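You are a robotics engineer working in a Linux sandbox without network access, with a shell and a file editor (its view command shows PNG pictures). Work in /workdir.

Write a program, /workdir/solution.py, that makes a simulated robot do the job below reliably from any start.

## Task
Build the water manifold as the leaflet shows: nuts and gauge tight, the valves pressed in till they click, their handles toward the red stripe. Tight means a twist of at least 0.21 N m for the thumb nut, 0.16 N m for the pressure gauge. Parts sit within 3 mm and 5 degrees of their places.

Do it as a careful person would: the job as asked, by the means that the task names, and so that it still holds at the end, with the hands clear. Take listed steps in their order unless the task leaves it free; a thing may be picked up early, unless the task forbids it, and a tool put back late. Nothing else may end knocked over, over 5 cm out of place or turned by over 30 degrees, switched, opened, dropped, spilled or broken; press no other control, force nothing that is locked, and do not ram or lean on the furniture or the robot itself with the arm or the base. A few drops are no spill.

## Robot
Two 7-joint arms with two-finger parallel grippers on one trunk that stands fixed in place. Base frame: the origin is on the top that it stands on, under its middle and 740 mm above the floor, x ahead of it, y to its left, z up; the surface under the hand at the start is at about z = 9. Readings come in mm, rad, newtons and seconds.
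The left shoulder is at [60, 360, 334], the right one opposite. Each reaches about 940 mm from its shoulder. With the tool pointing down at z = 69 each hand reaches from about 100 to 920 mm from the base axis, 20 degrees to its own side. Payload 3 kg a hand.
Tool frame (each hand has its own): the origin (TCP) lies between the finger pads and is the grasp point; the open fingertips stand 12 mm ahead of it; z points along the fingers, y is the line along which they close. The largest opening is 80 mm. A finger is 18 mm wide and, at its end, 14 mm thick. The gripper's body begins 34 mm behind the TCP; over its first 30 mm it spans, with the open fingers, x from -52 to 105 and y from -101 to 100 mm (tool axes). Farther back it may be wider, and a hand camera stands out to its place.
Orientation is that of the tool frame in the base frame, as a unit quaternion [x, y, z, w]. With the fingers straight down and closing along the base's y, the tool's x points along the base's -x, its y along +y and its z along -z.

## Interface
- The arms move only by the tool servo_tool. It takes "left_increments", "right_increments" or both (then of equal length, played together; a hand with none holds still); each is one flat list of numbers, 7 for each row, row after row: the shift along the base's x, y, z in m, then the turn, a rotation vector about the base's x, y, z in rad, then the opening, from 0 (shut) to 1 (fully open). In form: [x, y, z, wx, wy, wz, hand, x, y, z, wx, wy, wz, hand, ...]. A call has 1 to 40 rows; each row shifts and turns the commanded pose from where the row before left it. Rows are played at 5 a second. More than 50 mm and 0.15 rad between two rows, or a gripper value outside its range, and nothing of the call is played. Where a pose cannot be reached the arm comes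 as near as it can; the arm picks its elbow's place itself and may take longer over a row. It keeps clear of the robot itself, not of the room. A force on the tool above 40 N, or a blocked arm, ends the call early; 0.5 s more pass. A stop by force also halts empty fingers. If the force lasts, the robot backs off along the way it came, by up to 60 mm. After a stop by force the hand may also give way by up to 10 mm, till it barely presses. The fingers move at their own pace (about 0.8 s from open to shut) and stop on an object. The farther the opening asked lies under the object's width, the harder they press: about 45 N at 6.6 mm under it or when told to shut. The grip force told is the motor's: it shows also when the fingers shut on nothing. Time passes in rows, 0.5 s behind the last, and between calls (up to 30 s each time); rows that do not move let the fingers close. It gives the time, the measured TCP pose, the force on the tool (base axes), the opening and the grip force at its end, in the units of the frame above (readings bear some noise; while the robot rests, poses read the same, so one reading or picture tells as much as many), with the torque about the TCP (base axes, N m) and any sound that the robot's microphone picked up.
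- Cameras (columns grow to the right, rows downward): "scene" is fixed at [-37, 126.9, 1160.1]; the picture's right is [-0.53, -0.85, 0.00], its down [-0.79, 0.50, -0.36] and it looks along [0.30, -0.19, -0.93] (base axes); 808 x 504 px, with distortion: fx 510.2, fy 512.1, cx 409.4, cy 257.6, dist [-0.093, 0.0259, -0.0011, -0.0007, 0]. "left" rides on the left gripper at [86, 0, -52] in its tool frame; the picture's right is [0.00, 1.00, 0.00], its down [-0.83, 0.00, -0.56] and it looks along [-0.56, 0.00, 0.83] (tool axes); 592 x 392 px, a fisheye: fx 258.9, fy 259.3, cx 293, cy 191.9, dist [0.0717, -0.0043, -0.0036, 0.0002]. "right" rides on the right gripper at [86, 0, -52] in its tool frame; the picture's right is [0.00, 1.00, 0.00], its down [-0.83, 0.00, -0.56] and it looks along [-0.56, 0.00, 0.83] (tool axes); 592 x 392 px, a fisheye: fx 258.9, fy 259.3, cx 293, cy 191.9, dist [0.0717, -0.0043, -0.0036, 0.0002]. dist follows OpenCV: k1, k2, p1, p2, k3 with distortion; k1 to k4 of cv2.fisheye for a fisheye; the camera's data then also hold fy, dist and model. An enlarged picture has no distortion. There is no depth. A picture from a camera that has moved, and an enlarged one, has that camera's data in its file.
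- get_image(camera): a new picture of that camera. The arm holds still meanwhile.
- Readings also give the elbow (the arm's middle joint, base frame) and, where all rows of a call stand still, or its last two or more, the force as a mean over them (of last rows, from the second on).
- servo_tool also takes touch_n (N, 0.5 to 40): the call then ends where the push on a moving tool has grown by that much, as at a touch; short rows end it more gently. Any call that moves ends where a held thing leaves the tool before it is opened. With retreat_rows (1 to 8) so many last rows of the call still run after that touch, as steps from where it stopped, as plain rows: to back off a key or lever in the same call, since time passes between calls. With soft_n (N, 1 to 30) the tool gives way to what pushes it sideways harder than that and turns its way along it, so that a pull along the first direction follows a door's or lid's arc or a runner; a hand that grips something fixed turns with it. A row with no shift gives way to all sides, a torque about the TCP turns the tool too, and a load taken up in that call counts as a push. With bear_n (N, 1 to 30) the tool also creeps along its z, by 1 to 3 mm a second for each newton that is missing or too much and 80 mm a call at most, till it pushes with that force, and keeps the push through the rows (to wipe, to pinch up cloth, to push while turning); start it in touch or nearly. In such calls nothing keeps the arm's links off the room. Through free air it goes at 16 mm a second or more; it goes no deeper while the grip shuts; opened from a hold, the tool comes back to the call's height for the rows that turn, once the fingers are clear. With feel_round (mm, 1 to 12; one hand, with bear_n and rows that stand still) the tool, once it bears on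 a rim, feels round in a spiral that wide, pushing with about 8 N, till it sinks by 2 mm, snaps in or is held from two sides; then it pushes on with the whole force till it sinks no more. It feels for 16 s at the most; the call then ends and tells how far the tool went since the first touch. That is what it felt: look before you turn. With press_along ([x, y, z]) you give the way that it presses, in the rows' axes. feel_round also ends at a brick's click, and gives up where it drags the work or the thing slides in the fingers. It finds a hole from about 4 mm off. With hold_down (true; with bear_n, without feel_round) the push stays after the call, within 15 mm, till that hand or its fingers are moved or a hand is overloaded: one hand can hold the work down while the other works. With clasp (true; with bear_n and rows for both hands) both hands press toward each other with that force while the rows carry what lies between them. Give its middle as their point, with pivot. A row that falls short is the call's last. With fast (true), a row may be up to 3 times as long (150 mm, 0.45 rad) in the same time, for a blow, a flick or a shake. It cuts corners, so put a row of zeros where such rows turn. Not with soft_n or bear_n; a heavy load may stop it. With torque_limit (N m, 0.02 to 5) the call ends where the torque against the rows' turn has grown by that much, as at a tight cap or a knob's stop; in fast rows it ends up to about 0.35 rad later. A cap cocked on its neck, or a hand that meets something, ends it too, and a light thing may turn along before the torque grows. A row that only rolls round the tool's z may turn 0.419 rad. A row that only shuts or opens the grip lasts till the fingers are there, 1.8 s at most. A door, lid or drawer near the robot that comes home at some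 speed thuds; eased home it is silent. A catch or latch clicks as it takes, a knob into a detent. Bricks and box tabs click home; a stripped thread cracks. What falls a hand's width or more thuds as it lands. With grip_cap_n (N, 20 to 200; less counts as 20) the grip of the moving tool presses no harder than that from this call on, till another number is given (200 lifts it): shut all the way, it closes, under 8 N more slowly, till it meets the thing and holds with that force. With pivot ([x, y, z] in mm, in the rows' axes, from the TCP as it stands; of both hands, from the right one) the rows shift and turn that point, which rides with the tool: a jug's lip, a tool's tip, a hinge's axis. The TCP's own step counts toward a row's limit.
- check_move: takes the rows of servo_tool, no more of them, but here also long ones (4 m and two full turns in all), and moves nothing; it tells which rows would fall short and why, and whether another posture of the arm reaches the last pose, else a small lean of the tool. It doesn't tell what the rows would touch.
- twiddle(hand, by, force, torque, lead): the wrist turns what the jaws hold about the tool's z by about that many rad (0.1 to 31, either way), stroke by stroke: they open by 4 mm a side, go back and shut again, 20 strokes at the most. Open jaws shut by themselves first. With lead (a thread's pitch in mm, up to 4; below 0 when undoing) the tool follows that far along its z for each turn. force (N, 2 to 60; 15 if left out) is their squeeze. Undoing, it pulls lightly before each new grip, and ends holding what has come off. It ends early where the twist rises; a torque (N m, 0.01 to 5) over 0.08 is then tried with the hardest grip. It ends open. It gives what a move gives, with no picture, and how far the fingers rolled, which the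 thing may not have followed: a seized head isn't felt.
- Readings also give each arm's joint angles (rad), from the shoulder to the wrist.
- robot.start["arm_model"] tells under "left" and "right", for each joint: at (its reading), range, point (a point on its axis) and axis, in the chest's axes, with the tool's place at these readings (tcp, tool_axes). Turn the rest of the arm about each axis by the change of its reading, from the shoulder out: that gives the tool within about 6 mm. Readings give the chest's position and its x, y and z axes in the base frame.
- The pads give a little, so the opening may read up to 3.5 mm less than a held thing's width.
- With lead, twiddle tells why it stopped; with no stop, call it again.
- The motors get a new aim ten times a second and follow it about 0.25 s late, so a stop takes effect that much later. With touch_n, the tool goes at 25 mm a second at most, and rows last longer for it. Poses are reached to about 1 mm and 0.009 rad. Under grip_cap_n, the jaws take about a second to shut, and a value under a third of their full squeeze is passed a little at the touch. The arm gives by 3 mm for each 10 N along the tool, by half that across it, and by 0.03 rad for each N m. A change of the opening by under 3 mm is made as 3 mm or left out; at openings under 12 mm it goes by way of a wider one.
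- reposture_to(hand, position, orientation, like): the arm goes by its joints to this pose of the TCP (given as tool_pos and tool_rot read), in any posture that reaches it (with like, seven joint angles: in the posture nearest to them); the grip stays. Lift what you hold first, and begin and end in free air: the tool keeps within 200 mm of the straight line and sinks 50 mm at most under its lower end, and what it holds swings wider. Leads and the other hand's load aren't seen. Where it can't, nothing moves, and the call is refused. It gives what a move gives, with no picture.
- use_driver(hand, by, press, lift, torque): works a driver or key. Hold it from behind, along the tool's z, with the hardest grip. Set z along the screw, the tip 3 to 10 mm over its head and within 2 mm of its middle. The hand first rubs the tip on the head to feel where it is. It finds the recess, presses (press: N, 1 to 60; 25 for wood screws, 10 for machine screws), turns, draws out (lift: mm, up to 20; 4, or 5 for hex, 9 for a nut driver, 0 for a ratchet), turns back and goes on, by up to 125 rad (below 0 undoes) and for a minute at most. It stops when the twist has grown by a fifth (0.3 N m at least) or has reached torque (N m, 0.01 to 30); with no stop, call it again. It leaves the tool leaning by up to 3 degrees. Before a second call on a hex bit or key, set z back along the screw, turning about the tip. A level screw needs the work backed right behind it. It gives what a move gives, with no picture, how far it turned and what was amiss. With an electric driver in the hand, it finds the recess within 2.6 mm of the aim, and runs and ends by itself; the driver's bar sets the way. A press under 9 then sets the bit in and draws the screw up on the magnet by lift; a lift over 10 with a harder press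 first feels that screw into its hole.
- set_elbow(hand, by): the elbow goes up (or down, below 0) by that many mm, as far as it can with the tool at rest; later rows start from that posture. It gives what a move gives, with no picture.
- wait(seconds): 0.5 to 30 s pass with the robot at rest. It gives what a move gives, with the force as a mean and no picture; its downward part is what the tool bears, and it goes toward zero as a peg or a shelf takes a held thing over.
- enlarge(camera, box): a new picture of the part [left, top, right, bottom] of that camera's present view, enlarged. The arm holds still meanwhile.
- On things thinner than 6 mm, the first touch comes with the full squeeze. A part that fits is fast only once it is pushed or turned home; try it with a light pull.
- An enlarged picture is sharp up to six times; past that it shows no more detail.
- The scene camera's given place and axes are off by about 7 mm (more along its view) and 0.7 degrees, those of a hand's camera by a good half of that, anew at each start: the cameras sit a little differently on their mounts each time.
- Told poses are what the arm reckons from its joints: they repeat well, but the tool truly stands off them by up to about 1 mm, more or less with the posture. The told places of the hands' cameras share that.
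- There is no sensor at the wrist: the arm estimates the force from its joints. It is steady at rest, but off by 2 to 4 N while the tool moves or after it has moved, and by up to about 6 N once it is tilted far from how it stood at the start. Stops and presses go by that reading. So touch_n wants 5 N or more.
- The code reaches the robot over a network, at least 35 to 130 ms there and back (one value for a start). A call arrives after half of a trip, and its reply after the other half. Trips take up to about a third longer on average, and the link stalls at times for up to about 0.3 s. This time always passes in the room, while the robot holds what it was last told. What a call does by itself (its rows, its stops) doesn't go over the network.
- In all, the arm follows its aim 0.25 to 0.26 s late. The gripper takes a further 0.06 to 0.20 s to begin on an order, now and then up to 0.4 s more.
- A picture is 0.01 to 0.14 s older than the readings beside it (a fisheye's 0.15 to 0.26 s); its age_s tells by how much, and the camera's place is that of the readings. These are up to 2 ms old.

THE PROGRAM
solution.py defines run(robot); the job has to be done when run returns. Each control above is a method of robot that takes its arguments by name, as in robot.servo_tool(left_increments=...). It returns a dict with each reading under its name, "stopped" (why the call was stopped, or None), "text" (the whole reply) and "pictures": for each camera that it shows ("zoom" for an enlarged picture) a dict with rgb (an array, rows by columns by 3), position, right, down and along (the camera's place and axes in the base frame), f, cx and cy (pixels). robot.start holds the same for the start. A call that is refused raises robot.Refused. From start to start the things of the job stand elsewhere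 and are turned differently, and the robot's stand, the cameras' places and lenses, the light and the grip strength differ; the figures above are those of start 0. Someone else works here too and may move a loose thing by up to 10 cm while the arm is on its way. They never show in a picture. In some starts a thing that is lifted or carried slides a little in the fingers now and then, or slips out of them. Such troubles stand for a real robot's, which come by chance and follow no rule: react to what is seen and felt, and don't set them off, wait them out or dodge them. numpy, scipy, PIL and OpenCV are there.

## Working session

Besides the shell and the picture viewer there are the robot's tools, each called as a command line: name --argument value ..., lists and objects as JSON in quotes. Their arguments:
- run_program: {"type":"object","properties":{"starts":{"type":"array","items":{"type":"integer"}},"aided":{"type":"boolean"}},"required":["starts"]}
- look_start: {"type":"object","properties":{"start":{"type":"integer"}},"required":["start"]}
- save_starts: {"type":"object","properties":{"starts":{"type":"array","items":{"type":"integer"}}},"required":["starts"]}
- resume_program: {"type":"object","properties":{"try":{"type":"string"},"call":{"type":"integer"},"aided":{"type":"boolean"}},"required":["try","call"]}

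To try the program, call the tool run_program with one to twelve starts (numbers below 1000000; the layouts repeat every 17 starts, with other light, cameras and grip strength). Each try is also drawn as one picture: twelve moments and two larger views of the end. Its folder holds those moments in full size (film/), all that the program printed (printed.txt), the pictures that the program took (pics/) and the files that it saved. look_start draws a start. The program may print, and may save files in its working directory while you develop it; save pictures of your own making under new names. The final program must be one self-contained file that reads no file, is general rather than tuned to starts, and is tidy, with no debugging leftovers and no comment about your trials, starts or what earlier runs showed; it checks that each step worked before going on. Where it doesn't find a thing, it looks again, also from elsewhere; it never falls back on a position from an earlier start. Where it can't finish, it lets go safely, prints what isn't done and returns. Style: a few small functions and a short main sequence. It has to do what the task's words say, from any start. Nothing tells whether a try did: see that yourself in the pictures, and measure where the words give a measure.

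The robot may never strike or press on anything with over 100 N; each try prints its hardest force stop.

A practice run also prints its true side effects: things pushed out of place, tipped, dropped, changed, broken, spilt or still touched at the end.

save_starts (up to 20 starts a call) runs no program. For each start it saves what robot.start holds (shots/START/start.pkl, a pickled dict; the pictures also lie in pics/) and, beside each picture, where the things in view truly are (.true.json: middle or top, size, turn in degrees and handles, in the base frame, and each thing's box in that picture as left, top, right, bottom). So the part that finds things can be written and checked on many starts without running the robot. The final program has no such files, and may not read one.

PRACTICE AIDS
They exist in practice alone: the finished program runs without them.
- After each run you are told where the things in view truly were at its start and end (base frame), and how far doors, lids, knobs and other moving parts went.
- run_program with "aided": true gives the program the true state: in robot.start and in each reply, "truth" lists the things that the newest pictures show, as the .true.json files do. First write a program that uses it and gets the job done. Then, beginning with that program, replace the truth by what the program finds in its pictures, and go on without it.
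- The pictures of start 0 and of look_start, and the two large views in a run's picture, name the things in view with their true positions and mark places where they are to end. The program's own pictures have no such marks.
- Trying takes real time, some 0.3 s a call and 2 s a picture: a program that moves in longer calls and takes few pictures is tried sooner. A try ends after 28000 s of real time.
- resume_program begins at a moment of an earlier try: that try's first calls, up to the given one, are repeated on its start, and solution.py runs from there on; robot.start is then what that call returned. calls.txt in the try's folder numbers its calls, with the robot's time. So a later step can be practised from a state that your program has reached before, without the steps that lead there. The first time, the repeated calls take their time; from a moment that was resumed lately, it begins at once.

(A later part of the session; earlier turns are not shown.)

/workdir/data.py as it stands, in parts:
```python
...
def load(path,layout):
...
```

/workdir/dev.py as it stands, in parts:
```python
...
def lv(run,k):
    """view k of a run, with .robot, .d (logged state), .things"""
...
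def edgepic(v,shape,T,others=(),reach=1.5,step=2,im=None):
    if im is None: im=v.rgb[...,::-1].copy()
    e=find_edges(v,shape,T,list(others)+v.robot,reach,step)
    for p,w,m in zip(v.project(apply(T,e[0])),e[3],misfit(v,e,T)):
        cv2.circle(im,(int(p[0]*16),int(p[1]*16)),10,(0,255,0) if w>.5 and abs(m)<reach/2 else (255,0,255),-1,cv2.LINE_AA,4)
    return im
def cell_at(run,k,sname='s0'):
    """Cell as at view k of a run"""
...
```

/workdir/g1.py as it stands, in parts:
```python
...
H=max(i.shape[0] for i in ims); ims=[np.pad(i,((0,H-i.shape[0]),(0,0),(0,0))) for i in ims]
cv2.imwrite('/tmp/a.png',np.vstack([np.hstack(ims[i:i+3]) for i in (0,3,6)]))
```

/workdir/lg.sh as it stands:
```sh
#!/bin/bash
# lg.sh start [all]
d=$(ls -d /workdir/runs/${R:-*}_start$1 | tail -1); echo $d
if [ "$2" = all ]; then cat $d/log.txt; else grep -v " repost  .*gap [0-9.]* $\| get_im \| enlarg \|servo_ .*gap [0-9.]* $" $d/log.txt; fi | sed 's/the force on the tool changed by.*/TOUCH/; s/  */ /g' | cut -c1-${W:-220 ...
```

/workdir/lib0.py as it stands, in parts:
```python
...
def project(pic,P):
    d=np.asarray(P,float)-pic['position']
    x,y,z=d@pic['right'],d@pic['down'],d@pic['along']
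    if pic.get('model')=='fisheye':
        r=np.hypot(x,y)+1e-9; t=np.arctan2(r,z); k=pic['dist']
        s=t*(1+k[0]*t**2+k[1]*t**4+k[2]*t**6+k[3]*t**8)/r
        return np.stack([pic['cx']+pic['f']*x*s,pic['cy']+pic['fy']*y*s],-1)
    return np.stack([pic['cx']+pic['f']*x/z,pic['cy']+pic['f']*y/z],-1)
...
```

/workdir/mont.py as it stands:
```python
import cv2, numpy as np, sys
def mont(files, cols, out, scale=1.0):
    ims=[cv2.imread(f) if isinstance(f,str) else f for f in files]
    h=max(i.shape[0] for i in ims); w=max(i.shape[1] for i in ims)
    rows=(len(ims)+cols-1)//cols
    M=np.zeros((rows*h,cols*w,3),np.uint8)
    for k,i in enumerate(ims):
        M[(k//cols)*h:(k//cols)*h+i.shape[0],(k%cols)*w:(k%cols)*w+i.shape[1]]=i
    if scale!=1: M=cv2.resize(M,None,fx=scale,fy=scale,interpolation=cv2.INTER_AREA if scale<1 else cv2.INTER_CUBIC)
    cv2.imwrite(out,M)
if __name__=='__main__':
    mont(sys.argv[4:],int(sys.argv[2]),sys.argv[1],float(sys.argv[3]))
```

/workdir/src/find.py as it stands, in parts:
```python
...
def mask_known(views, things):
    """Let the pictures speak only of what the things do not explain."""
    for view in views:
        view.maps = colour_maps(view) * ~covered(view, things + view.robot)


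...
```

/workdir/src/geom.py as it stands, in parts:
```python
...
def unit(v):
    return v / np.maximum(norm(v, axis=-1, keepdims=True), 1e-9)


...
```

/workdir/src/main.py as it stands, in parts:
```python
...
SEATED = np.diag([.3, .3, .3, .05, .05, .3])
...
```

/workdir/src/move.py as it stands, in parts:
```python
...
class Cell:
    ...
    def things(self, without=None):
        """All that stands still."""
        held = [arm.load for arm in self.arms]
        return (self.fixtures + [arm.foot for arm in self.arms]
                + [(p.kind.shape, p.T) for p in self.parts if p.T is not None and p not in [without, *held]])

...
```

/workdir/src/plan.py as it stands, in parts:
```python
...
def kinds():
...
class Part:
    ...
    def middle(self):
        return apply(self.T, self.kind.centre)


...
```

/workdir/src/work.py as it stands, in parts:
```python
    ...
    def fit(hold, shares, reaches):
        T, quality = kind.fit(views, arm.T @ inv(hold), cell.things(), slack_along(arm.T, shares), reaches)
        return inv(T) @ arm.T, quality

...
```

```bash
cd /workdir && cat src/arm.py src/shapes.py src/see.py; cat devlog.py
```

```text
# ---------------------------------------------------------------- the arms

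LINK_RADIUS, ARMS_APART, BERTH, SWAY = 68, 200, 25, 0.5
BALL = [Solid(None, LINK_RADIUS * 1.12 * unit(np.array(list(itertools.product((-1, 0, 1), repeat=3)))))]


class Trouble(Exception):
    """A step did not work."""


class Arm:
    """One arm with its gripper and its camera."""

    def __init__(self, robot, readings, name):
        self.robot, self.readings, self.name = robot, readings, name
        chest = pose(readings["chest position"], np.array(readings["chest axes"]).T)
        self.chain = Chain(readings["arm_model"][name], chest)
        self.foot = (FOOT, shift(*self.chain.point[0, :2]))
        self.lens = View(readings["pictures"][name])
        self.camera = inv(self.T) @ self.lens.told
        self.mount = np.eye(4)
        self.opening = self.gap
        self.load, self.hold, self.width, self.sure = None, None, 0, False

    def read(self, what):
        return np.array(self.readings[f"{self.name}_{what}"], float)

    @property
    def T(self):
        return pose(self.read("tool_pos"), Rotation.from_quat(self.read("tool_rot")).as_matrix())

    @property
    def q(self):
        return self.read("joint angles")

    @property
    def gap(self):
        return float(self.read("finger_gap"))

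    def shape(self, sway=0.0):
        """The hand and what it holds, which may tip by so much between the fingers, in the tool frame."""
        load = [Solid(None, np.vstack([apply(spin(Y, tip) @ inv(self.hold), self.load.kind.corners) for tip in (-sway, 0, sway)]))
                ] if self.load else []
        return hand_shape(round(self.gap)) + load

    def body(self, q):
        """The whole arm in a posture, as things."""
        return [(self.shape(), self.chain.tools(q[None])[0])] + [(BALL, pose(p)) for p in self.chain.links(q[None])[0]]

    def call(self, control, **arguments):
        try:
            reply = getattr(self.robot, control)(**arguments)
        except self.robot.Refused as refusal:
            raise Trouble(f"{control} was refused: {refusal}") from None
        self.readings.update(reply)
        if self.load and (sounds := re.findall("heard: (snap|click|pop)", reply["text"])):
            self.load.clicked = sounds[-1] != "pop"
        if self.load and "left the tool" in (reply["stopped"] or ""):
            raise Trouble(f"the {self.load.kind.name} has slipped out")
        return reply

    def play(self, step, turn, count, control="servo_tool", **guards):
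        row = [*np.divide(step, 1000), *turn, min(self.opening / 80, 1)]
        return self.call(control, **{f"{self.name}_increments": [float(v) for v in row] * count}, **guards)

    def check_reach(self, step):
        """See that the tool can be shifted by so much."""
        text = self.play(step, (0, 0, 0), 1, "check_move")["text"]
        if any(float(short) > 3 for short in re.findall(r"short by ([\d.]+) mm", text)):
            raise Trouble(f"the {self.name} arm does not reach so far")

    def rest(self, seconds=0.5):
        return self.call("wait", seconds=seconds)

    def grip(self, opening):
        self.opening = opening
        return self.play((0, 0, 0), (0, 0, 0), 3)

    def slide(self, goal, pace=5.0, **guards):
        """Move the tool straight to a pose, pace mm a row; the reply tells of a stop."""
        step, turn = (goal - self.T)[:3, 3], rotvec(goal @ inv(self.T))
        count = int(min(40, max(norm(step) / pace, norm(turn) * 100 / pace) + 1))
        return self.play(step / count, turn / count, count, **guards)

    def swing(self, q):
        """Move by the joints to the posture q; with a load, in halves where the whole way is refused."""
        goal = self.chain.tools(q[None])[0]
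        try:
            reply = self.call("reposture_to", hand=self.name, position=goal[:3, 3].tolist(), like=q.tolist(),
                              orientation=Rotation.from_matrix(goal[:3, :3]).as_quat().tolist())
        except Trouble:
            if self.load and np.abs(q - self.q).max() > 0.3:
                self.swing((self.q + q) / 2)
                return self.swing(q)
            self.chain.shunned.append(q)
            raise
        if reply["stopped"]:
            self.sure = False
            self.slide(shift(z=50) @ self.T, touch_n=12)
        if reply["stopped"] or apart(self.T, goal)[0] > 8:
            raise Trouble(f"the {self.name} arm stopped on its way: {reply['stopped']}")

    def picture(self, points=None):
        """A picture from the hand, enlarged on the points if some are given."""
        if points is None:
            return View(self.call("get_image", camera=self.name)["pictures"][self.name], self.mount)
        pixels = self.lens.project(points, self.T @ self.camera @ self.mount)
        size = np.array(self.lens.rgb.shape[1::-1])
        middle = np.clip((pixels.min(0) + pixels.max(0)) / 2, 30, size - 30)
        half = np.clip(np.ptp(pixels, axis=0) / 2 + 12, 45, 170)
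        frame = np.concatenate([np.maximum(middle - half, 0), np.minimum(middle + half, size)])
        return View(self.call("enlarge", camera=self.name, box=[int(v) for v in frame])["pictures"]["zoom"], self.mount)


def gaps(shape, poses, things, far=60.0):
    """The room (mm, at most far) between a shape at each of its poses and the things."""
    poses = np.asarray(poses).reshape(-1, 4, 4)
    room, centres, radii = np.full(len(poses), float(far)), np.array([a.centre for a in shape]), [a.radius for a in shape]
    for solids, T in things:
        M = inv(T) @ poses
        places = centres @ M[:, :3, :3].swapaxes(1, 2) + M[:, None, :3, 3]
        for b in solids:
            close = b.height(places).max(-1) - radii < room[:, None]
            for k in np.flatnonzero(close.any(0)):
                a, near = shape[k], close[:, k]
                R, t = M[near, :3, :3], M[near, None, :3, 3]
                split = np.maximum(b.height(a.points @ R.swapaxes(1, 2) + t).min(1).max(1),
                                   a.height((b.points - t) @ R).min(1).max(1))
                room[near] = np.minimum(room[near], split)
    return room


@functools.cache
def hand_shape(gap, back=0):
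    """Fingers, body, camera and wrist in the tool frame, with the space they pass as they draw back that far."""
    profile = [(9, 0, 12), (9, 14, 12), (9, 14, -2), (11, 0, -34), (11, 27, -34)]
    shape = [Solid(None, [(sx * x, sy * (gap / 2 + y), z) for x, y, z in profile for sx in (1, -1)]) for sy in (1, -1)]
    shape += [mirrored([(17, 98, -34), (21, 102, -42), (24, 102, -160), (44, 20, -160)], (1, -1)),
              mirrored([(20, 15, -104), (70, 15, -62), (92, 15, -48), (103, 15, -48), (114, 15, -72), (94, 15, -90)]),
              box(None, (-53, -20), (-19, 19), (-100, -45), 1), rod(None, 100, (-260, -108), sides=12)]
    return [Solid(None, np.vstack([solid.points, solid.points - back * Z])) for solid in shape]


def bar_shape(colour):
    shape = [box(colour, (-14.6, 14.6), (-160, 159.5), (0.2, 29.7), 0.6),
             rod("brass", 26.2, (159.5, 167.5), (15, 0), 1), rod("brass", 20.6, (167.5, 185.2), (15, 0), 1, 0.7)]
    shape += [box(colour, (-18.5, 18.5), (y - 3, y + 3), (0.2, 30.8), 0.4) for y in (-118.7, 118.7)]
    for y in PORTS:
        shape += [rod(colour, 28, (29.7, 45), (0, y), bevel=0.5), rod("bore", 15.9, (44.9, 45.05), (0, y))]
    if colour == "blue":
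        shape += [rod("brass", 24.6, (29.7, 45.3), (0, GAUGE_PORT), bevel=0.5),
                  rod("bore", 12.2, (45.2, 45.35), (0, GAUGE_PORT))]
    return shape


def valve_shape(colour):
    return [rod("brass", 15.3, (0, 14.7), bevel=1), rod("brass", 24.5, (14.7, 19)),
            box(colour, (-11.7, 11.7), (-11.7, 11.7), (19, 50.5), 1.2), rod(colour, 22, (50.5, 66.8), bevel=1),
            rod("pale", 18, (66.8, 67)), rod(colour, 10, (67, 67.05)), rod("brass", 8.5, (11.7, 18), (0, 35), 0),
            box("cream", (18, 23.8), (-5.3, 5.3), (20, 54.6), 0.8)]


def plate_shape():
    """x runs from the red stripe to the blue one, y toward the inlets."""
    shape = [box("grey", (-103, 103), (-190, 190), (0, 18)),
             box("blue", (70.2, 91.8), (-19.8, 109.8), (18, 18.1)), box("red", (-91.8, -70.2), (-19.8, 109.8), (18, 18.1))]
    for y in STUDS:
        span = (y - 11.8, y + 11.8)
        shape += [box("dark", x, span, (18, top), 0.6) for x, top in
                  [((-69.8, 69.8), 26.2), ((-29.1, 29.1), 43.7), ((61, 69.7), 43.7), ((-69.7, -61), 43.7)]]
        shape.append(rod("pale", 8.2, (43.7, 79.5), (0, y), bevel=1))
    return shape


LENS = [Solid(None, [(86, y, -52) for y in (-15, 15)] + [(x, y, z) for x, z in ((80, -26), (60, -42)) for y in (-20, 20)])]
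STUDS, PORTS, GAUGE_PORT = (135.0, -135.0), (91.8, 35.8, -20.2), -83.3
PLATE = plate_shape()
STRAP = [box("pale", (-67.8, 67.8), (-12, 12), (16.8, 16.9)), box("pale", (-61.8, 61.8), (-12, 12), (8.8, 8.9)),
         box("steel", (-67.8, 67.8), (-12, 12), (8.9, 16.8)), rod("bore", 9.4, (8.75, 16.95)),
         box("steel", (61.8, 67.8), (-12, 12), (0, 8.9)), box("steel", (-67.8, -61.8), (-12, 12), (0, 8.9))]
NUT = [rod("brass", 17, (0, 7)), rod("dark", 31.3, (7, 18.9), bevel=0.3)]
GAUGE = [rod("brass", 11.5, (0, 8)), rod("brass", 20, (8, 19.5)), rod("pale", 49, (19.5, 19.6)),
         rod("chrome", 50, (19.6, 41.7)), rod("pale", 49.4, (41.7, 41.8))]
BLOCK = [box("brown", (-108, 108), (-108, 108), (0, 20))]
LEAFLET = [Solid("print", [(x, y, z) for x, z in [(0, 0), (134, 265), (193, 0)] for y in (-210, 210)])]
TABLE = [box("wood", (-2000, 2000), (-2000, 2000), (-100, 0))]
WALLS = [box(None, (480, 900), (-2000, 2000), (0, 1500)), box(None, (-1000, 900), (-1200, -800), (0, 1500)),
         box(None, (140, 900), (-2000, 2000), (730, 1500)), box(None, (-1000, 900), (-2000, 2000), (940, 1500))]
POLE = [rod(None, 104, (0, 90), sides=12), box(None, (-120, 72), (-36, 36), (90, 122)),
        box(None, (-200, 25), (-45, 45), (122, 1200))]
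FOOT = [Solid(None, np.vstack([rod(None, 148, (0, 20), sides=16).points, rod(None, 120, (20, 140), sides=16).points])),
        mirrored([(-155, 70, 0), (-155, 70, 90), (-15, 96, 0), (-15, 96, 25), (-60, 96, 25), (0, 60, 140)]),
        rod(None, 120, (140, 390), sides=16)]


# ---------------------------------------------------------------- recognising things

COLOURS = ["red", "blue", "brass", "pale", "cream", "dark", "brown", "bore", "print"]
SHOWS_AS = {"grey": "pale", "steel": "pale", "chrome": "pale"}
SIGHTS = np.array([(math.cos(2.4 * k) * math.sqrt(1 - z * z), math.sin(2.4 * k) * math.sqrt(1 - z * z), z)
                   for k, z in enumerate(np.linspace(1, -1, 160))])


def covered(view, things):
    """For each colour the pixels where the things show it, or show something that is no part of the job."""
    height, width = view.rgb.shape[:2]
    pixels = np.stack(np.meshgrid(np.arange(1, width + 2, 3), np.arange(1, height + 2, 3)), -1)
    met = first_hit(things, view.T[:3, 3], view.rays(pixels).reshape(-1, 3))[1]
    masks = np.zeros((len(met), len(COLOURS)), np.uint8)
    for solid in set(met) - {None}:
        colour = SHOWS_AS.get(solid.colour, solid.colour)
        masks[met == solid] = [colour in (None, "print", c) or (c == "print" and colour != "wood") for c in COLOURS]
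    masks = ndimage.maximum_filter(masks.reshape(*pixels.shape[:2], -1), (3, 3, 1))
    return masks.repeat(3, 0).repeat(3, 1)[:height, :width] > 0


def colour_maps(view):
    """For each colour how much each pixel speaks for it (1) or against it (-1)."""
    red, green, blue = np.moveaxis(np.log(view.soft), 2, 0)
    tones = np.dstack([(red + green + blue) / 3, red - green, green - blue])
    lit = tones[tones[..., 0] > np.median(tones[..., 0]) - 0.3]
    wood = np.median(lit[lit[:, 2] > np.percentile(lit[:, 2], 97) - 0.13], 0)
    light, redness, yellowness = np.moveaxis(tones - wood, 2, 0)
    is_red, is_blue = (redness - 0.3) / 0.15, (-redness - yellowness - 0.55) / 0.15
    plain = np.minimum((-yellowness - 0.085) / 0.04, np.minimum(-is_red, -is_blue))
    maps = dict(red=is_red, blue=is_blue, brass=(yellowness - 0.2) / 0.1, bore=(-light - 0.6) / 0.2,
                pale=np.minimum(plain, (light + 0.5) / 0.1), dark=np.minimum(plain + 0.5, (-light - 0.25) / 0.1),
                brown=np.minimum((redness - light / 3 - 0.1) / 0.05, -plain), print=np.max([plain, is_red, is_blue], 0))
    maps["cream"] = maps["pale"].clip(0, 1) - np.maximum(is_red, is_blue).clip(0, 1)
    in_circle = view.rays(np.stack(np.meshgrid(*map(np.arange, light.shape[::-1])), -1)) @ view.T[:3, 2] > 0.45
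    return np.dstack([maps[c] for c in COLOURS]).clip(-1, 1) * in_circle[..., None]


class Looks:
    """How a shape looks from all sides: points on it with their colours, and a rim of points beside it."""

    def __init__(self, shape, step):
        corners = np.vstack([solid.points for solid in shape])
        self.shape, self.centre = shape, (corners.min(0) + corners.max(0)) / 2
        self.radius = norm(corners - self.centre, axis=1).max()
        main = max(shape, key=lambda solid: solid.hull.volume)
        self.colour, self.heart = SHOWS_AS.get(main.colour, main.colour), main.centre
        self.corners, self.step = corners[ConvexHull(corners).vertices], step

    @functools.cache
    def seen_from(self, k):
        across = unit(np.cross(SIGHTS[k], (0.31, 0.73, 0.61)))
        steps = np.arange(-self.radius - self.step, self.radius + 2 * self.step, self.step)
        grid = self.centre + steps[:, None, None] * across + steps[:, None] * np.cross(SIGHTS[k], across)
        start = grid.reshape(-1, 3) + 2 * self.radius * SIGHTS[k]
        depth, met = first_hit([(self.shape, np.eye(4))], start, np.tile(-SIGHTS[k], (len(start), 1)))
        on = np.isfinite(depth)
        depth = ndimage.minimum_filter(depth.reshape(grid.shape[:2]), 3).ravel().clip(np.where(on, depth, 0))
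        rim = np.isfinite(depth) & ~on
        points = np.vstack([start[i] - depth[i, None] * SIGHTS[k] for i in (on, rim)])
        colours = [solid.colour for solid in met[on]] + [self.colour] * rim.sum()
        weights = [0.2 if solid.colour in ("steel", "chrome") else 1 for solid in met[on]] + [-0.7] * rim.sum()
        return points, np.array([COLOURS.index(SHOWS_AS.get(c, c)) for c in colours]), np.array(weights)

    def match(self, views, poses):
        """For each pose the evidence for it and how much could have been seen, both in whole sights."""
        evidence, seen = np.zeros((2, len(poses)))
        usual = np.abs(self.seen_from(0)[2]).sum()
        for view in views:
            eyes = np.einsum("ni,nij->nj", view.T[:3, 3] - poses[:, :3, 3], poses[:, :3, :3]) - self.centre
            sights, middles = (eyes @ SIGHTS.T).argmax(1), poses[:, :3, :3] @ self.centre + poses[:, :3, 3]
            worth = np.clip((330 + self.radius ** 2 / 200 - norm((middles - view.T[:3, 3])[:, :2], axis=1)) / 120, 0, 1)
            for k in np.unique(sights[worth > 0]):
                (points, colours, weights), i = self.seen_from(int(k)), (sights == k) & (worth > 0)
                pixels = view.project(points @ poses[i, :3, :3].swapaxes(1, 2) + poses[i, None, :3, 3])
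                column, row = np.moveaxis(np.rint(pixels).astype(int), 2, 0)
                inside = view.inside(pixels, 0)
                values = view.maps[row * inside, column * inside, colours] * inside
                evidence[i] += values @ weights * worth[i] / usual
                seen[i] += (values != 0) @ np.abs(weights) * worth[i] / usual
        return evidence, seen

    def share(self, views, T):
        """The evidence for a pose as a share of what could be seen."""
        evidence, seen = self.match(views, T[None])
        return evidence[0] / max(seen[0], 0.5)

    def distinct(self, views, poses, count):
        """The best matching poses that differ from one another."""
        poses, kept = poses[np.argsort(-self.match(views, poses)[0])], []
        marks = np.array([[*solid.centre, 1] for solid in self.shape] + [[*self.corners[0], 1]] * (len(self.shape) == 1)) @ poses.swapaxes(1, 2)
        while len(poses) and len(kept) < count:
            kept.append(poses[0])
            differs = norm(marks - marks[0], axis=2).max(1) > 8
            poses, marks = poses[differs], marks[differs]
        return np.array(kept)

    def moved(self, poses, steps):
        """The poses after shifts (mm) and turns (in 1/50 rad) about the shape's middle."""
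        result = np.array(poses)
        result[..., :3, :3] = Rotation.from_rotvec(steps[..., 3:] / 50).as_matrix() @ poses[..., :3, :3]
        result[..., :3, 3] += (poses - result)[..., :3, :3] @ self.centre + steps[..., :3]
        return result

    def climb(self, views, poses, slack):
        """Improve the match of each pose by small random steps along a few of its own axes."""
        rng, count = np.random.default_rng(0), len(poses)
        spread = np.repeat([8 + self.radius / 6, min(20, 800 / self.radius)], 3)
        for reach in np.geomspace(1, 0.1, 12):
            steps = rng.normal(size=(count, 24, 6)) * spread * reach * (rng.random((count, 24, 6)) < 0.35)
            steps = (steps.reshape(count, 48, 3) @ poses[:, :3, :3].swapaxes(1, 2)).reshape(-1, 6) @ slack.T
            steps[::24] = 0
            trials = self.moved(np.repeat(poses, 24, 0), steps)
            poses = trials[24 * np.arange(count) + self.match(views, trials)[0].reshape(count, 24).argmax(1)]
        return poses

    def fit(self, views, T, others, slack, reaches=(4, 2, 1.2)):
        """The pose near T whose outline fits the edges in the pictures, and the share of the outline that does."""
        def misfits(x):
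            return np.concatenate([misfit(view, found, self.moved(T, slack @ x)) for view, found in zip(views, edges)])

        x = np.zeros(6)
        for reach in reaches:
            edges = [find_edges(view, self.shape, self.moved(T, slack @ x), others + view.robot, reach, min(self.step / 3, 3))
                     for view in views]
            weights = np.concatenate([found[3] for found in edges])
            if len(weights) < 12:
                return T, 0.0
            x = robust_fit(misfits, x, weights, reach)
        return self.moved(T, slack @ x), float(np.mean(weights * (np.abs(misfits(x)) < reaches[-1] / 2)))


def robust_fit(misfits, x, weights, reach):
    """The small x that makes the weighted misfits least, heeding little those that are far off."""
    for _ in range(3):
        heed = np.sqrt(weights / (1 + (misfits(x) * 3 / reach) ** 2))
        x = least_squares(lambda x: np.concatenate([misfits(x) * heed, 0.1 * x]), x, method="lm", max_nfev=8 * len(x)).x
    return x


def slack_along(T, shares):
    """How freely (0 to 1) a pose may shift along and turn about the axes of T."""
    return np.kron(np.eye(2), T[:3, :3]) * shares


FREE, LEVEL = np.eye(6), np.diag([1, 1, .004, .002, .002, 1])


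# ==== dev
import pickle,time,os
np.set_printoptions(precision=2,suppress=True,linewidth=200)
_LOG=open('log.txt','w'); _N=[0]; _T0=time.time(); _VIEWS=[]; _TR=[]
def note(*a):
    print('  #',*a,file=_LOG,flush=True)
_call=Arm.call
def _logged(self,control,**k):
    try: r=_call(self,control,**k)
    except Trouble as e:
        print('REFUSED',self.name,e,file=_LOG,flush=True); raise
    _N[0]+=1
    if control=='check_move':
        if 'short' in r['text']: print('CHECK',r['text'][:150],file=_LOG,flush=True)
    elif control not in('wait',):
        extra={a:b for a,b in k.items() if 'increments' not in a and a not in('position','orientation','like','hand','camera')}
        inc=k.get(self.name+'_increments')
        known=('time_s','left_','right_','chest','left ','right ','stops so far','truth')
        txt=' | '.join(l[:230] for l in r['text'].split('\n') if l and not l.startswith(known)) if control not in('get_image','enlarge') else len(_VIEWS)
        print(_N[0],'%.0fs/%.0f'%(self.readings['time_s'],time.time()-_T0),self.name[0].upper(),control[:6],extra or '',('d=%s'%(np.array(inc[:3])*len(inc)/7*1000)) if inc else '',self.T[:3,3],'F',self.read('contact_force'),'gap',self.gap,txt,file=_LOG,flush=True)
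    return r
Arm.call=_logged
_look=Cell.look
def _look2(self,arm,points=None):
    v=_look(self,arm,points); pic=list(arm.readings['pictures'].values())[0]
    _VIEWS.append(1)
    tr=arm.readings.get('truth'); _TR[:]=[tr]+_TR[:8]
    pickle.dump(dict(truth=tr,pic=pic,h=arm.name,mount=arm.mount,tool=v.tool,gap=arm.gap,q=[a.q for a in self.arms],gaps=[a.gap for a in self.arms],hold=arm.hold if arm.load else None,load=arm.load and arm.load.kind.name,
       plate=self.plate and self.plate.T,parts=[(p.kind.name,p.T,bool(p.step)) for p in self.parts]),open('v%03d.pkl'%(len(_VIEWS)-1),'wb'))
    return v
Cell.look=_look2
def save(cell,name):
    ix=lambda p:None if p is None else cell.parts.index(p)
    S=dict(n=_N[0],plate=cell.plate.T,fix=[T for _,T in cell.fixtures[-2:]],parts=[(p.kind.name,p.T,bool(p.step)) for p in cell.parts],arms=[(a.mount,a.opening,ix(a.load),a.hold,a.camera) for a in cell.arms],start={k:v for k,v in cell.start.items()} if name=='s0' else None)
    pickle.dump(S,open(name+'.pkl','wb')); print('SAVED',name,'call',_N[0],file=_LOG,flush=True)
def restore(robot,path):
    S=pickle.load(open(path,'rb')); S['start']=pickle.load(open(os.path.dirname(path)+'/s0.pkl','rb'))['start']; now=robot.start; _N[0]=S['n']
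    class R:
        start=S['start']
        def __getattr__(s,k): return getattr(robot,k)
    cell=Cell(R()); cell.start=S['start']; cell.arms[0].readings.update(now)
    cell.plate=Part(Looks(PLATE,6),S['plate']); cell.unseen.clear()
    cell.fixtures+=[(PLATE,cell.plate.T),(WALLS,cell.plate.T),(BLOCK,S['fix'][0]),(LEAFLET,S['fix'][1])]
    for n,T,pl in S['parts']:
        cell.parts.append(Part(kinds()[n],T)); cell.parts[-1].step=pl
    for a,(m,o,l,h,c) in zip(cell.arms,S['arms']): a.mount,a.opening,a.load,a.hold=m,o,None if l is None else cell.parts[l],h
    return cell
def truth(cell,word):
    for t in cell.arms[0].readings.get('truth') or []:
        if word in str(t.get('name')): note('TRUTH',{k:v for k,v in t.items() if k not in ('box','boxes')})

_NAMES={'red bar':'hot water manifold','blue bar':'cold water manifold','red valve':'hot outlet valve','blue valve':'cold outlet valve','nut':'thumb nut','gauge':'pressure gauge','strap':'clamp strap'}
def err(cell,kind,T):
    c=apply(T,kind.centre); best=None
    for tr in _TR:
        ts=[t for t in tr or [] if t['name']==_NAMES[kind.name]]
        if ts:
            t=min(ts,key=lambda t:np.linalg.norm(c-t['centre']))
            if best is None or np.linalg.norm(c-t['centre'])<np.linalg.norm(c-best['centre'])-30: best=t
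    if best is None: return ''
    return 'ERR %s tilt %.0f/%s'%(np.round(c-best['centre'],1),np.degrees(np.arccos(np.clip(T[2,2],-1,1))),best.get('tilt'))
def final(cell):
        r=cell.arms[0].call('get_image',camera='scene'); tr=r.get('truth') or []
        for t in tr: note('END',t['name'],apply(inv(cell.plate.T),t['centre']).round(1),t['yaw'],t.get('tilt'))
_SW=[]; _swing=Arm.swing; _ARMS=[]
_cinit=Cell.__init__
def _cinit2(self,robot):
    _cinit(self,robot); _ARMS[:]=self.arms
Cell.__init__=_cinit2
def _swing2(self,q):
    o=_ARMS[self is _ARMS[0]]
    d=dict(arm=self.name,q0=self.q,q1=np.array(q),oq=o.q,gap=self.gap,ogap=o.gap,load=self.load and self.load.kind.name,hold=self.hold if self.load else None,n=_N[0],ok=False)
    try:
        r=_swing(self,q); d['ok']=r is not False; d['q2']=self.q; return r
    finally:
        _SW.append(d)
        with open('swings.pkl','ab') as f: pickle.dump(d,f)
Arm.swing=_swing2
def which(robot,run='022'):
    import glob
    for p in sorted(glob.glob(f'/workdir/runs/{run}_start*/s0.pkl')):
        S=pickle.load(open(p,'rb'))
        if np.allclose(S['start']['left_tool_pos'],robot.start['left_tool_pos']) and np.allclose(S['start']['right_tool_pos'],robot.start['right_tool_pos']): return p
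```

```bash
cd /workdir && cat dev.py; R=029 ./lg.sh 79 all | grep -n -B14 "sits gauge" | sed -n 1,34p
```

```text
import pickle,sys,glob,json,os
for f in ['geom','shapes','view','see','kin','arm','move','find','plan','work','main']:
    if os.path.exists(f'/workdir/src/{f}.py'): exec(compile(open(f'/workdir/src/{f}.py').read(),f,'exec'))
from mont import mont
np.set_printoptions(precision=2,suppress=True,linewidth=160)
def ortho(view,T,xs,ys,res,grid=10):
    """rectified on plane z=0 of T; picture: x up, y left"""
    gx=np.arange(xs[1],xs[0],-res); gy=np.arange(ys[1],ys[0],-res)
    P=np.stack(np.broadcast_arrays(gx[:,None],gy[None,:],0.),-1)
    im=view.sample(view.rgb,view.project(apply(T,P)))[...,::-1].copy()
    if grid:
        o=im.copy()
        for x in np.arange(np.ceil(xs[0]/grid)*grid,xs[1],grid):
            r=int(round((xs[1]-x)/res)); cv2.line(o,(0,r),(im.shape[1],r),(0,255,0),1); cv2.putText(im,'%d'%x,(0,r),0,.35,(0,0,0))
        for y in np.arange(np.ceil(ys[0]/grid)*grid,ys[1],grid):
            c=int(round((ys[1]-y)/res)); cv2.line(o,(c,0),(c,im.shape[0]),(0,255,0),1); cv2.putText(im,'%d'%y,(c-8,10),0,.3,(0,0,0))
        im=cv2.addWeighted(im,.8,o,.2,0)
    return im
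def draw(view,things,others=(),step=1.5,scale=1,im=None):
    if im is None: im=cv2.resize(view.rgb[...,::-1].copy(),None,fx=scale,fy=scale,interpolation=cv2.INTER_CUBIC)
    for k,(shape,T) in enumerate(things):
        p,o,c=visible_outline(view,shape,T,[t for j,t in enumerate(things) if j!=k]+list(others),step)
        if len(p):
            for u in (view.project(apply(T,p))+.5)*scale-.5: cv2.circle(im,(int(u[0]*16),int(u[1]*16)),12,(0,255,0),-1,cv2.LINE_AA,4)
    return im
def loadpic(f):
    p=json.load(open(f[:-4]+'.json')); p['rgb']=cv2.imread(f)[...,::-1].copy(); return p
def note(*a): print("  #",*a)
def err(*a): return ""
def lastrun(s): return sorted(glob.glob(f'/workdir/runs/*_start{s}'))[-1]
_CELLS={}
class FakeRobot:
    class Refused(Exception):pass
    def __init__(s,st): s.start=st
def lv(run,k):
    """view k of a run, with .robot, .d (logged state), .things"""
    d=pickle.load(open(f'{run}/v{k:03d}.pkl','rb')); s=int(run.split('start')[-1])%17
    if s not in _CELLS: _CELLS[s]=Cell(FakeRobot(pickle.load(open(f'/workdir/shots/{s}/start.pkl','rb'))))
    cell=_CELLS[s]; v=View(d['pic'],d['mount']); v.tool=d['tool']; v.d=d
    v.robot=[(hand_shape(round(d['gap']))[:3],d['tool'])]
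    for a,q,g in zip(cell.arms,d['q'],d['gaps']):
        v.robot+=[(BALL,pose(p)) for p in a.chain.links(q[None])[0][:(7 if a.name==d['h'] else 10)]]
        if a.name!=d['h']: v.robot.append((hand_shape(round(g)),a.chain.forward(q[None])[0][0]))
    v.fixed=[(TABLE,np.eye(4)),(POLE,np.eye(4))]+[a.foot for a in cell.arms]+([(PLATE,d['plate']),(WALLS,d['plate'])] if d['plate'] is not None else [])
    v.parts=[(kinds()[n].shape,T) for n,T,p in d['parts'] if T is not None]
    return v
def wire(v,things,im=None,col=(0,255,0),step=2):
    im=v.rgb[...,::-1].copy() if im is None else np.ascontiguousarray(im)
    for solids,T in things:
        for s in solids:
            p,_=s.outline(apply(inv(T),v.T[:3,3]),step)
            for u in v.project(apply(T,p)):
                if abs(u).max()<2000: cv2.circle(im,(int(u[0]+.5),int(u[1]+.5)),0,col,-1)
    return im
def edgepic(v,shape,T,others=(),reach=1.5,step=2,im=None):
    if im is None: im=v.rgb[...,::-1].copy()
    e=find_edges(v,shape,T,list(others)+v.robot,reach,step)
    for p,w,m in zip(v.project(apply(T,e[0])),e[3],misfit(v,e,T)):
        cv2.circle(im,(int(p[0]*16),int(p[1]*16)),10,(0,255,0) if w>.5 and abs(m)<reach/2 else (255,0,255),-1,cv2.LINE_AA,4)
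    return im
def cell_at(run,k,sname='s0'):
    """Cell as at view k of a run"""
    S=pickle.load(open(f'{run}/s0.pkl','rb')); d=pickle.load(open(f'{run}/v{k:03d}.pkl','rb'))
    cell=Cell(FakeRobot(S['start'])); cell.plate=Part(Looks(PLATE,6),d['plate']); cell.unseen.clear()
    cell.fixtures+=[(PLATE,cell.plate.T),(WALLS,cell.plate.T),(BLOCK,S['fix'][0]),(LEAFLET,S['fix'][1])]
    for n,T,pl in d['parts']:
        cell.parts.append(Part(kinds()[n],T)); cell.parts[-1].step=pl; cell.parts[-1].tries=1
    for a,q,g,m in zip(cell.arms,d['q'],d['gaps'],S['arms']):
        setq(a,q,g); a.mount=m[0]
        if a.name==d['h'] and d['load']:
            c=[p for p in cell.parts if p.kind.name==d['load'] and not p.step]
            a.load=c[0] if len(c)==1 else cell.parts[d['li']] if 'li' in d else c[0]; a.hold=d['hold']; a.width=g
    return cell
def setq(a,q,g=None):
    T=a.chain.forward(np.array(q)[None])[0][0]
    a.readings.update({a.name+'_joint angles':list(q),a.name+'_tool_pos':list(T[:3,3]),a.name+'_tool_rot':list(Rotation.from_matrix(T[:3,:3]).as_quat())})
    if g is not None: a.readings[a.name+'_finger_gap']=g
def nviews(run): return len(glob.glob(run+'/v*.pkl'))
def goals_of(cell,step):
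    base=next((p for p in cell.parts if p.kind.name==step.base),cell.plate)
    return base.T@step.seat@kinds()[step.name].turns
def tname(cell,solids):
    for n in ('TABLE','POLE','PLATE','WALLS','BLOCK','LEAFLET','FOOT','BALL'):
        if solids is globals()[n]: return n
    return next((k.name for k in kinds().values() if k.shape is solids),'other')
def why(cell,shape,T,things,lim=4):
    out=[]
    for solids,U in things:
        for i,a in enumerate(shape):
            for j,b in enumerate(solids):
                g=gaps([a],T,[([b],U)])[0]
                if g<lim: out.append(f'h{i}-{tname(cell,solids)}{j}:{g:.1f}')
    return ' '.join(out)
def views_before(run,word):
    """index of the last view before each log line containing word"""
    k=None; out=[]
    for l in open(run+'/log.txt'):
        if ' get_im ' in l or ' enlarg ' in l: k=int(l.split()[-1])
        if word in l and k not in out: out.append(k)
    return out
LOGH=[]
def swings(run):
    out=[]
    if not os.path.exists(run+'/swings.pkl'): return out
    with open(run+'/swings.pkl','rb') as f:
        while True:
            try: out.append(pickle.load(f))
            except EOFError: return out
615- # pull stopped in row 9 (right hand): TOUCH
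616-545 1364s/2134 R servo_ {'touch_n': 6} d=[0. 0. 0.] [385.1 225.7 100.2] F [1.2 0. 0.5] gap 49.4 
617-546 1366s/2136 R servo_ d=[0. 0. 0.] [385.1 225.7 100.1] F [ 1.5 -0.1 0.7] gap 57.3 
618-547 1366s/2137 R servo_ {'touch_n': 8} d=[0.21 0.41 0. ] [385.1 225.7 100.2] F [1.5 0. 0.6] gap 57.3 
619-548 1435s/2235 R twiddl {'by': 17.93903861120115, 'lead': 1.35, 'torque': 0.27} [385.1 225.9 96.9] F [ 0.6 -1.2 -0.7] gap 74.2 fingers rolled: 17.942 | strokes: 7
620- # left [-0.43 0.45 0.69]
621-549 1458s/2268 R twiddl {'by': 8.0, 'lead': 1.35, 'torque': 0.27} [384.9 226.3 97. ] F [-0.1 0. -0.8] gap 74.1 fingers rolled: 0.017 | strokes: 2 | stopped: the twist at the wrist rose to the torque asked for
622- # left [-0.63 0.85 0.79]
623-550 1460s/2269 R servo_ d=[0. 0. 0.] [384.9 226.3 97. ] F [-0.2 0. -0.8] gap 74.1 
624-551 1462s/2271 R servo_ d=[ 0.02 0.8 59.99] [385.3 227.2 156.8] F [ 0.2 -0.3 -1.6] gap 74.1 
625-553 1463s/2272 R get_im [385. 227.3 157. ] F [ 0.1 -0.2 -1.5] gap 74.1 113
626-554 1466s/2275 R repost [ 404.9 -160.7 398.6] F [-0.8 -1. -1.5] gap 74.1 
627-555 1468s/2276 L repost [422. 212.5 200.5] F [-1.8 1.9 -1.5] gap 61.3 
628-557 1469s/2278 L get_im [422.4 213.7 201.6] F [-2. 1.5 -1.2] gap 61.3 114
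629: # sits gauge [ 0.23 2.71 -2.82] [0.19 0.45 0.06] q 0.59 ERR [-0.7 1.7 -2.6] tilt 0/0
--
638-566 1486s/2302 R servo_ {'touch_n': 9} d=[0. 0. 6.] [385.3 226. 95.2] F [-1.6 -1. 0.4] gap 49.5 stopped in row 9 (right hand): TOUCH
639- # pull stopped in row 9 (right hand): TOUCH
640-567 1487s/2304 R servo_ {'touch_n': 6} d=[0. 0. 0.] [385.3 226. 95.2] F [-1.2 -0.6 0.4] gap 49.5 
641-568 1489s/2305 R servo_ d=[0. 0. 0.] [385.3 226. 95.2] F [-1.1 -0.5 0.4] gap 57.4 
642-569 1490s/2306 R servo_ {'touch_n': 8} d=[0.3 0.19 0. ] [385.4 226. 95.1] F [-0.5 -0.2 -0.2] gap 57.4 
643-570 1503s/2326 R twiddl {'by': 8.0, 'lead': 1.35, 'torque': 0.27} [385.3 225.6 95.1] F [-0.2 -0.1 -1. ] gap 74.7 fingers rolled: 0.017 | strokes: 2 | stopped: the twist at the wrist rose to the torque asked for
644- # left [ 1.67 0.69 -0.09]
645-571 1504s/2327 R servo_ d=[0. 0. 0.] [385.3 225.6 95.1] F [-0.2 0. -1. ] gap 74.7 
646-572 1507s/2329 R servo_ d=[ 0.2 -0.13 60. ] [385. 225.5 155. ] F [ 0.8 -0.7 -1.2] gap 74.7 
647- # TROUBLE the gauge did not sit in its place
648-574 1508s/2331 R get_im [385.4 225.5 154.8] F [ 0.2 -1. -1.3] gap 74.7 115
649-575 1511s/2334 R repost [ 435.1 -224. 398.4] F [ 0.8 1. -1.1] gap 74.7 
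650-576 1513s/2336 L repost [414.4 198.6 200.3] F [-2. 1.8 -0.4] gap 61.3 
651-578 1514s/2338 L get_im [414.6 199.1 200.4] F [-1.9 1.8 -0.3] gap 61.3 116
652: # sits gauge [ 0.67 3. -3.03] [0.32 0.29 0.44] q 0.57 ERR [-0.3 2. -2.8] tilt 0/0
--
661-587 1532s/2360 R servo_ {'touch_n': 9} d=[0. 0. 6.] [384.7 226.8 96.1] F [ 0.5 3.2 -0.6] gap 49.5 stopped in row 9 (right hand): TOUCH
662- # pull stopped in row 9 (right hand): TOUCH
```

```bash
cd /workdir && for r in 026 027 029; do for d in runs/${r}_start*; do grep -h "sits gauge" $d/log.txt | head -2 | sed "s|^|$d |; s/  */ /g"; done; done
```

```text
runs/026_start35 # sits gauge [ 0.54 0.29 -0.97] [ 0.33 0.04 -1.14] q 0.63 ERR [-0.8 0.1 0.1] tilt 0/0
runs/026_start36 # sits gauge [-0.33 0.21 -1.04] [-0.5 0.17 0.15] q 0.59 ERR [-0.4 0.2 -1.3] tilt 1/0
runs/026_start37 # sits gauge [0.44 0.17 0.32] [-0.25 0.22 -1.19] q 0.50 ERR [ 0.6 -0.9 0.3] tilt 0/0
runs/026_start39 # sits gauge [0.29 1.1 0.8 ] [-0.23 -0.05 0.17] q 0.54 ERR [-1.4 1.4 0.1] tilt 0/0
runs/026_start41 # sits gauge [ 0.36 0.31 -0.81] [-0.5 0.05 0.37] q 0.69 ERR [ 0.3 -0.7 -0.4] tilt 1/0
runs/026_start42 # sits gauge [-0.1 -0.13 -1.06] [ 0.37 0.26 -0.4 ] q 0.69 ERR [ 0.2 -0.3 -2.4] tilt 0/0
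runs/026_start43 # sits gauge [ 0.26 -0.19 -0.83] [ 0.02 -0.25 0.57] q 0.66 ERR [ 0.2 -0. -0.8] tilt 0/0
runs/026_start44 # sits gauge [ 1.06 -0.73 -1.94] [-0.18 -0.09 0.09] q 0.72 ERR [ 1.1 0.2 -1.2] tilt 0/0
runs/026_start45 # sits gauge [ 0.28 0.77 -1.32] [-0.09 -0.12 -0.32] q 0.62 ERR [-0.5 0.9 -1.1] tilt 0/0
runs/026_start46 # sits gauge [-1.27 -0.34 -1.46] [ 0.02 -0.11 -0.21] q 0.52 ERR [-0.8 0.2 -0.6] tilt 1/0
runs/026_start47 # sits gauge [ 1.3 0.23 -1.09] [-0.44 -0.07 -0.61] q 0.51 ERR [ 1.3 0.8 -1.2] tilt 1/0
runs/026_start50 # sits gauge [ 0.21 -0.86 -0.74] [-0.22 0.01 1.55] q 0.59 ERR [-1. -0.1 -0.6] tilt 0/0
runs/027_start51 # sits gauge [ 0.43 -0.64 -0.24] [-0.32 0.42 -1.49] q 0.68 ERR [ 0.2 -0.1 -0.2] tilt 0/0
runs/027_start55 # sits gauge [0.87 0.19 0.67] [ 0. -0.08 1.39] q 0.68 ERR [1.1 0.9 0.7] tilt 1/0
runs/027_start57 # sits gauge [ 0.54 0.78 -0.56] [-0.42 0.27 -1.13] q 0.47 ERR [ 0.6 0.4 -0.8] tilt 0/0
runs/027_start59 # sits gauge [-0.11 1.05 -1.14] [-0.02 -0.11 1.22] q 0.66 ERR [ 0.3 0.7 -1.8] tilt 1/0
runs/027_start60 # sits gauge [ 0.44 -0.33 -1.36] [-0.46 0.19 1.11] q 0.57 ERR [-0.1 0. -1.4] tilt 1/0
runs/027_start62 # sits gauge [ 0.92 0.23 -2.87] [-0.1 -0.23 0.31] q 0.51 ERR [ 0.7 0.8 -3. ] tilt 1/0
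runs/027_start62 # sits gauge [ 0.02 0.19 -0.26] [ 0.11 -0.19 -0.13] q 0.66 ERR [-0.2 0.6 -0.4] tilt 1/0
runs/027_start63 # sits gauge [ 0.68 -0.19 -0.95] [-0.27 -0.61 1.96] q 0.60 ERR [-0. -0.1 -0.8] tilt 1/0
runs/027_start64 # sits gauge [ 0.23 -0.26 -0.58] [0.18 0.04 0.17] q 0.75 ERR [ 0.3 0. -0.6] tilt 0/0
runs/027_start65 # sits gauge [-0.54 0.58 -0.19] [ 0.2 -0.21 -1.12] q 0.71 ERR [ 0.2 -0.3 -0.1] tilt 0/0
runs/027_start66 # sits gauge [ 0.28 -1.27 -0.64] [-0.62 0.37 -0.52] q 0.61 ERR [ 0.1 -0.4 -0.7] tilt 1/0
runs/027_start67 # sits gauge [ 1.04 1.36 -0.7 ] [ 0.13 0.07 -0.49] q 0.67 ERR [-0.3 0.7 -0.9] tilt 0/0
runs/029_start69 # sits gauge [ 0.76 -0.14 -0.81] [-0.33 0.05 -0.13] q 0.57 ERR [ 0.3 0.5 -0.6] tilt 0/0
runs/029_start70 # sits gauge [-0.21 0.53 -2.39] [-0.13 0.03 0.37] q 0.46 ERR [-1.2 -0.2 -2.6] tilt 0/0
runs/029_start71 # sits gauge [-0.44 -0.68 -1.12] [-0.55 0.18 0.55] q 0.66 ERR [ 0.1 -0.2 -1.4] tilt 1/0
runs/029_start72 # sits gauge [ 2.24 -0.33 -3.07] [ 0.1 -0.07 0.89] q 0.52 ERR [ 2.9 0.1 -3.8] tilt 1/0
runs/029_start72 # sits gauge [ 0.31 -0.61 -0.52] [-0.48 0.43 -1.65] q 0.54 ERR [ 1.1 0.1 -1.3] tilt 0/0
runs/029_start73 # sits gauge [-0.29 0.45 -0.98] [-0.43 0.09 0.92] q 0.57 ERR [-0.4 -0.3 -0.5] tilt 1/0
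runs/029_start75 # sits gauge [-0.08 -0.67 -1.26] [-0.41 0.16 0.74] q 0.58 ERR [ 0.2 -0.6 -1.5] tilt 1/0
runs/029_start76 # sits gauge [-0.14 1.06 -0.61] [ 0.03 -0.29 0.17] q 0.71 ERR [ 0.6 0.5 -0.3] tilt 0/0
runs/029_start77 # sits gauge [-0.2 0.83 -2.15] [0.42 0.28 0.69] q 0.72 ERR [-0.4 0.4 -1.1] tilt 0/0
runs/029_start78 # sits gauge [-0.12 0.75 -0.17] [0.38 0.15 1.31] q 0.74 ERR [-0.6 0.3 -0.5] tilt 1/0
runs/029_start79 # sits gauge [ 0.23 2.71 -2.82] [0.19 0.45 0.06] q 0.59 ERR [-0.7 1.7 -2.6] tilt 0/0
runs/029_start79 # sits gauge [ 0.67 3. -3.03] [0.32 0.29 0.44] q 0.57 ERR [-0.3 2. -2.8] tilt 0/0
runs/029_start80 # sits gauge [-0.09 0.27 -1.64] [-0.27 -0.09 -0.93] q 0.61 ERR [ 0.4 0.3 -1.1] tilt 1/0
runs/029_start81 # sits gauge [ 0.85 0.46 -1.81] [-0.28 0.18 -0.04] q 0.64 ERR [ 0.9 0.3 -1.5] tilt 1/0
```

```bash
cd /workdir && export OMP_NUM_THREADS=1 OPENBLAS_NUM_THREADS=1 && cat > a_.py <<'E'
from dev import *
run='runs/029_start79'
vs=[lv(run,k) for k in (113,114)]
d=pickle.load(open(run+'/v115.pkl','rb'))
cell=cell_at(run,114)
kind=kinds()['gauge']; part=[p for p in cell.parts if p.kind is kind][0]
mask_known(vs,[])
T,q=kind.fit(vs,part.T,cell.things(part),SEATED,(5,3,2,1.2))
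print(part.T[:3,3],T[:3,3],q)
ims=[]
for v in vs:
    print(v.T[:3,3],unit(v.T[:3,3]-part.middle))
    for U in (part.T,T):
        im=edgepic(v,kind.shape,U,cell.things(part))
        c=v.project(part.middle[None])[0].astype(int)
        im=cv2.copyMakeBorder(im,100,100,100,100,0)[c[1]:c[1]+200,c[0]:c[0]+200]
        ims.append(cv2.resize(im,None,fx=2.5,fy=2.5,interpolation=cv2.INTER_CUBIC))
cv2.imwrite('/tmp/a.png',np.vstack([np.hstack(ims[:2]),np.hstack(ims[2:])]))
E
python3 a_.py
```

```text
[384.02 225.1   65.08] [384.25 227.8   61.49] 0.5886524822695035
[433.24 160.49 204.04] [ 0.34 -0.45  0.82]
[365.18 228.98 277.2 ] [-0.1   0.02  1.  ]
```

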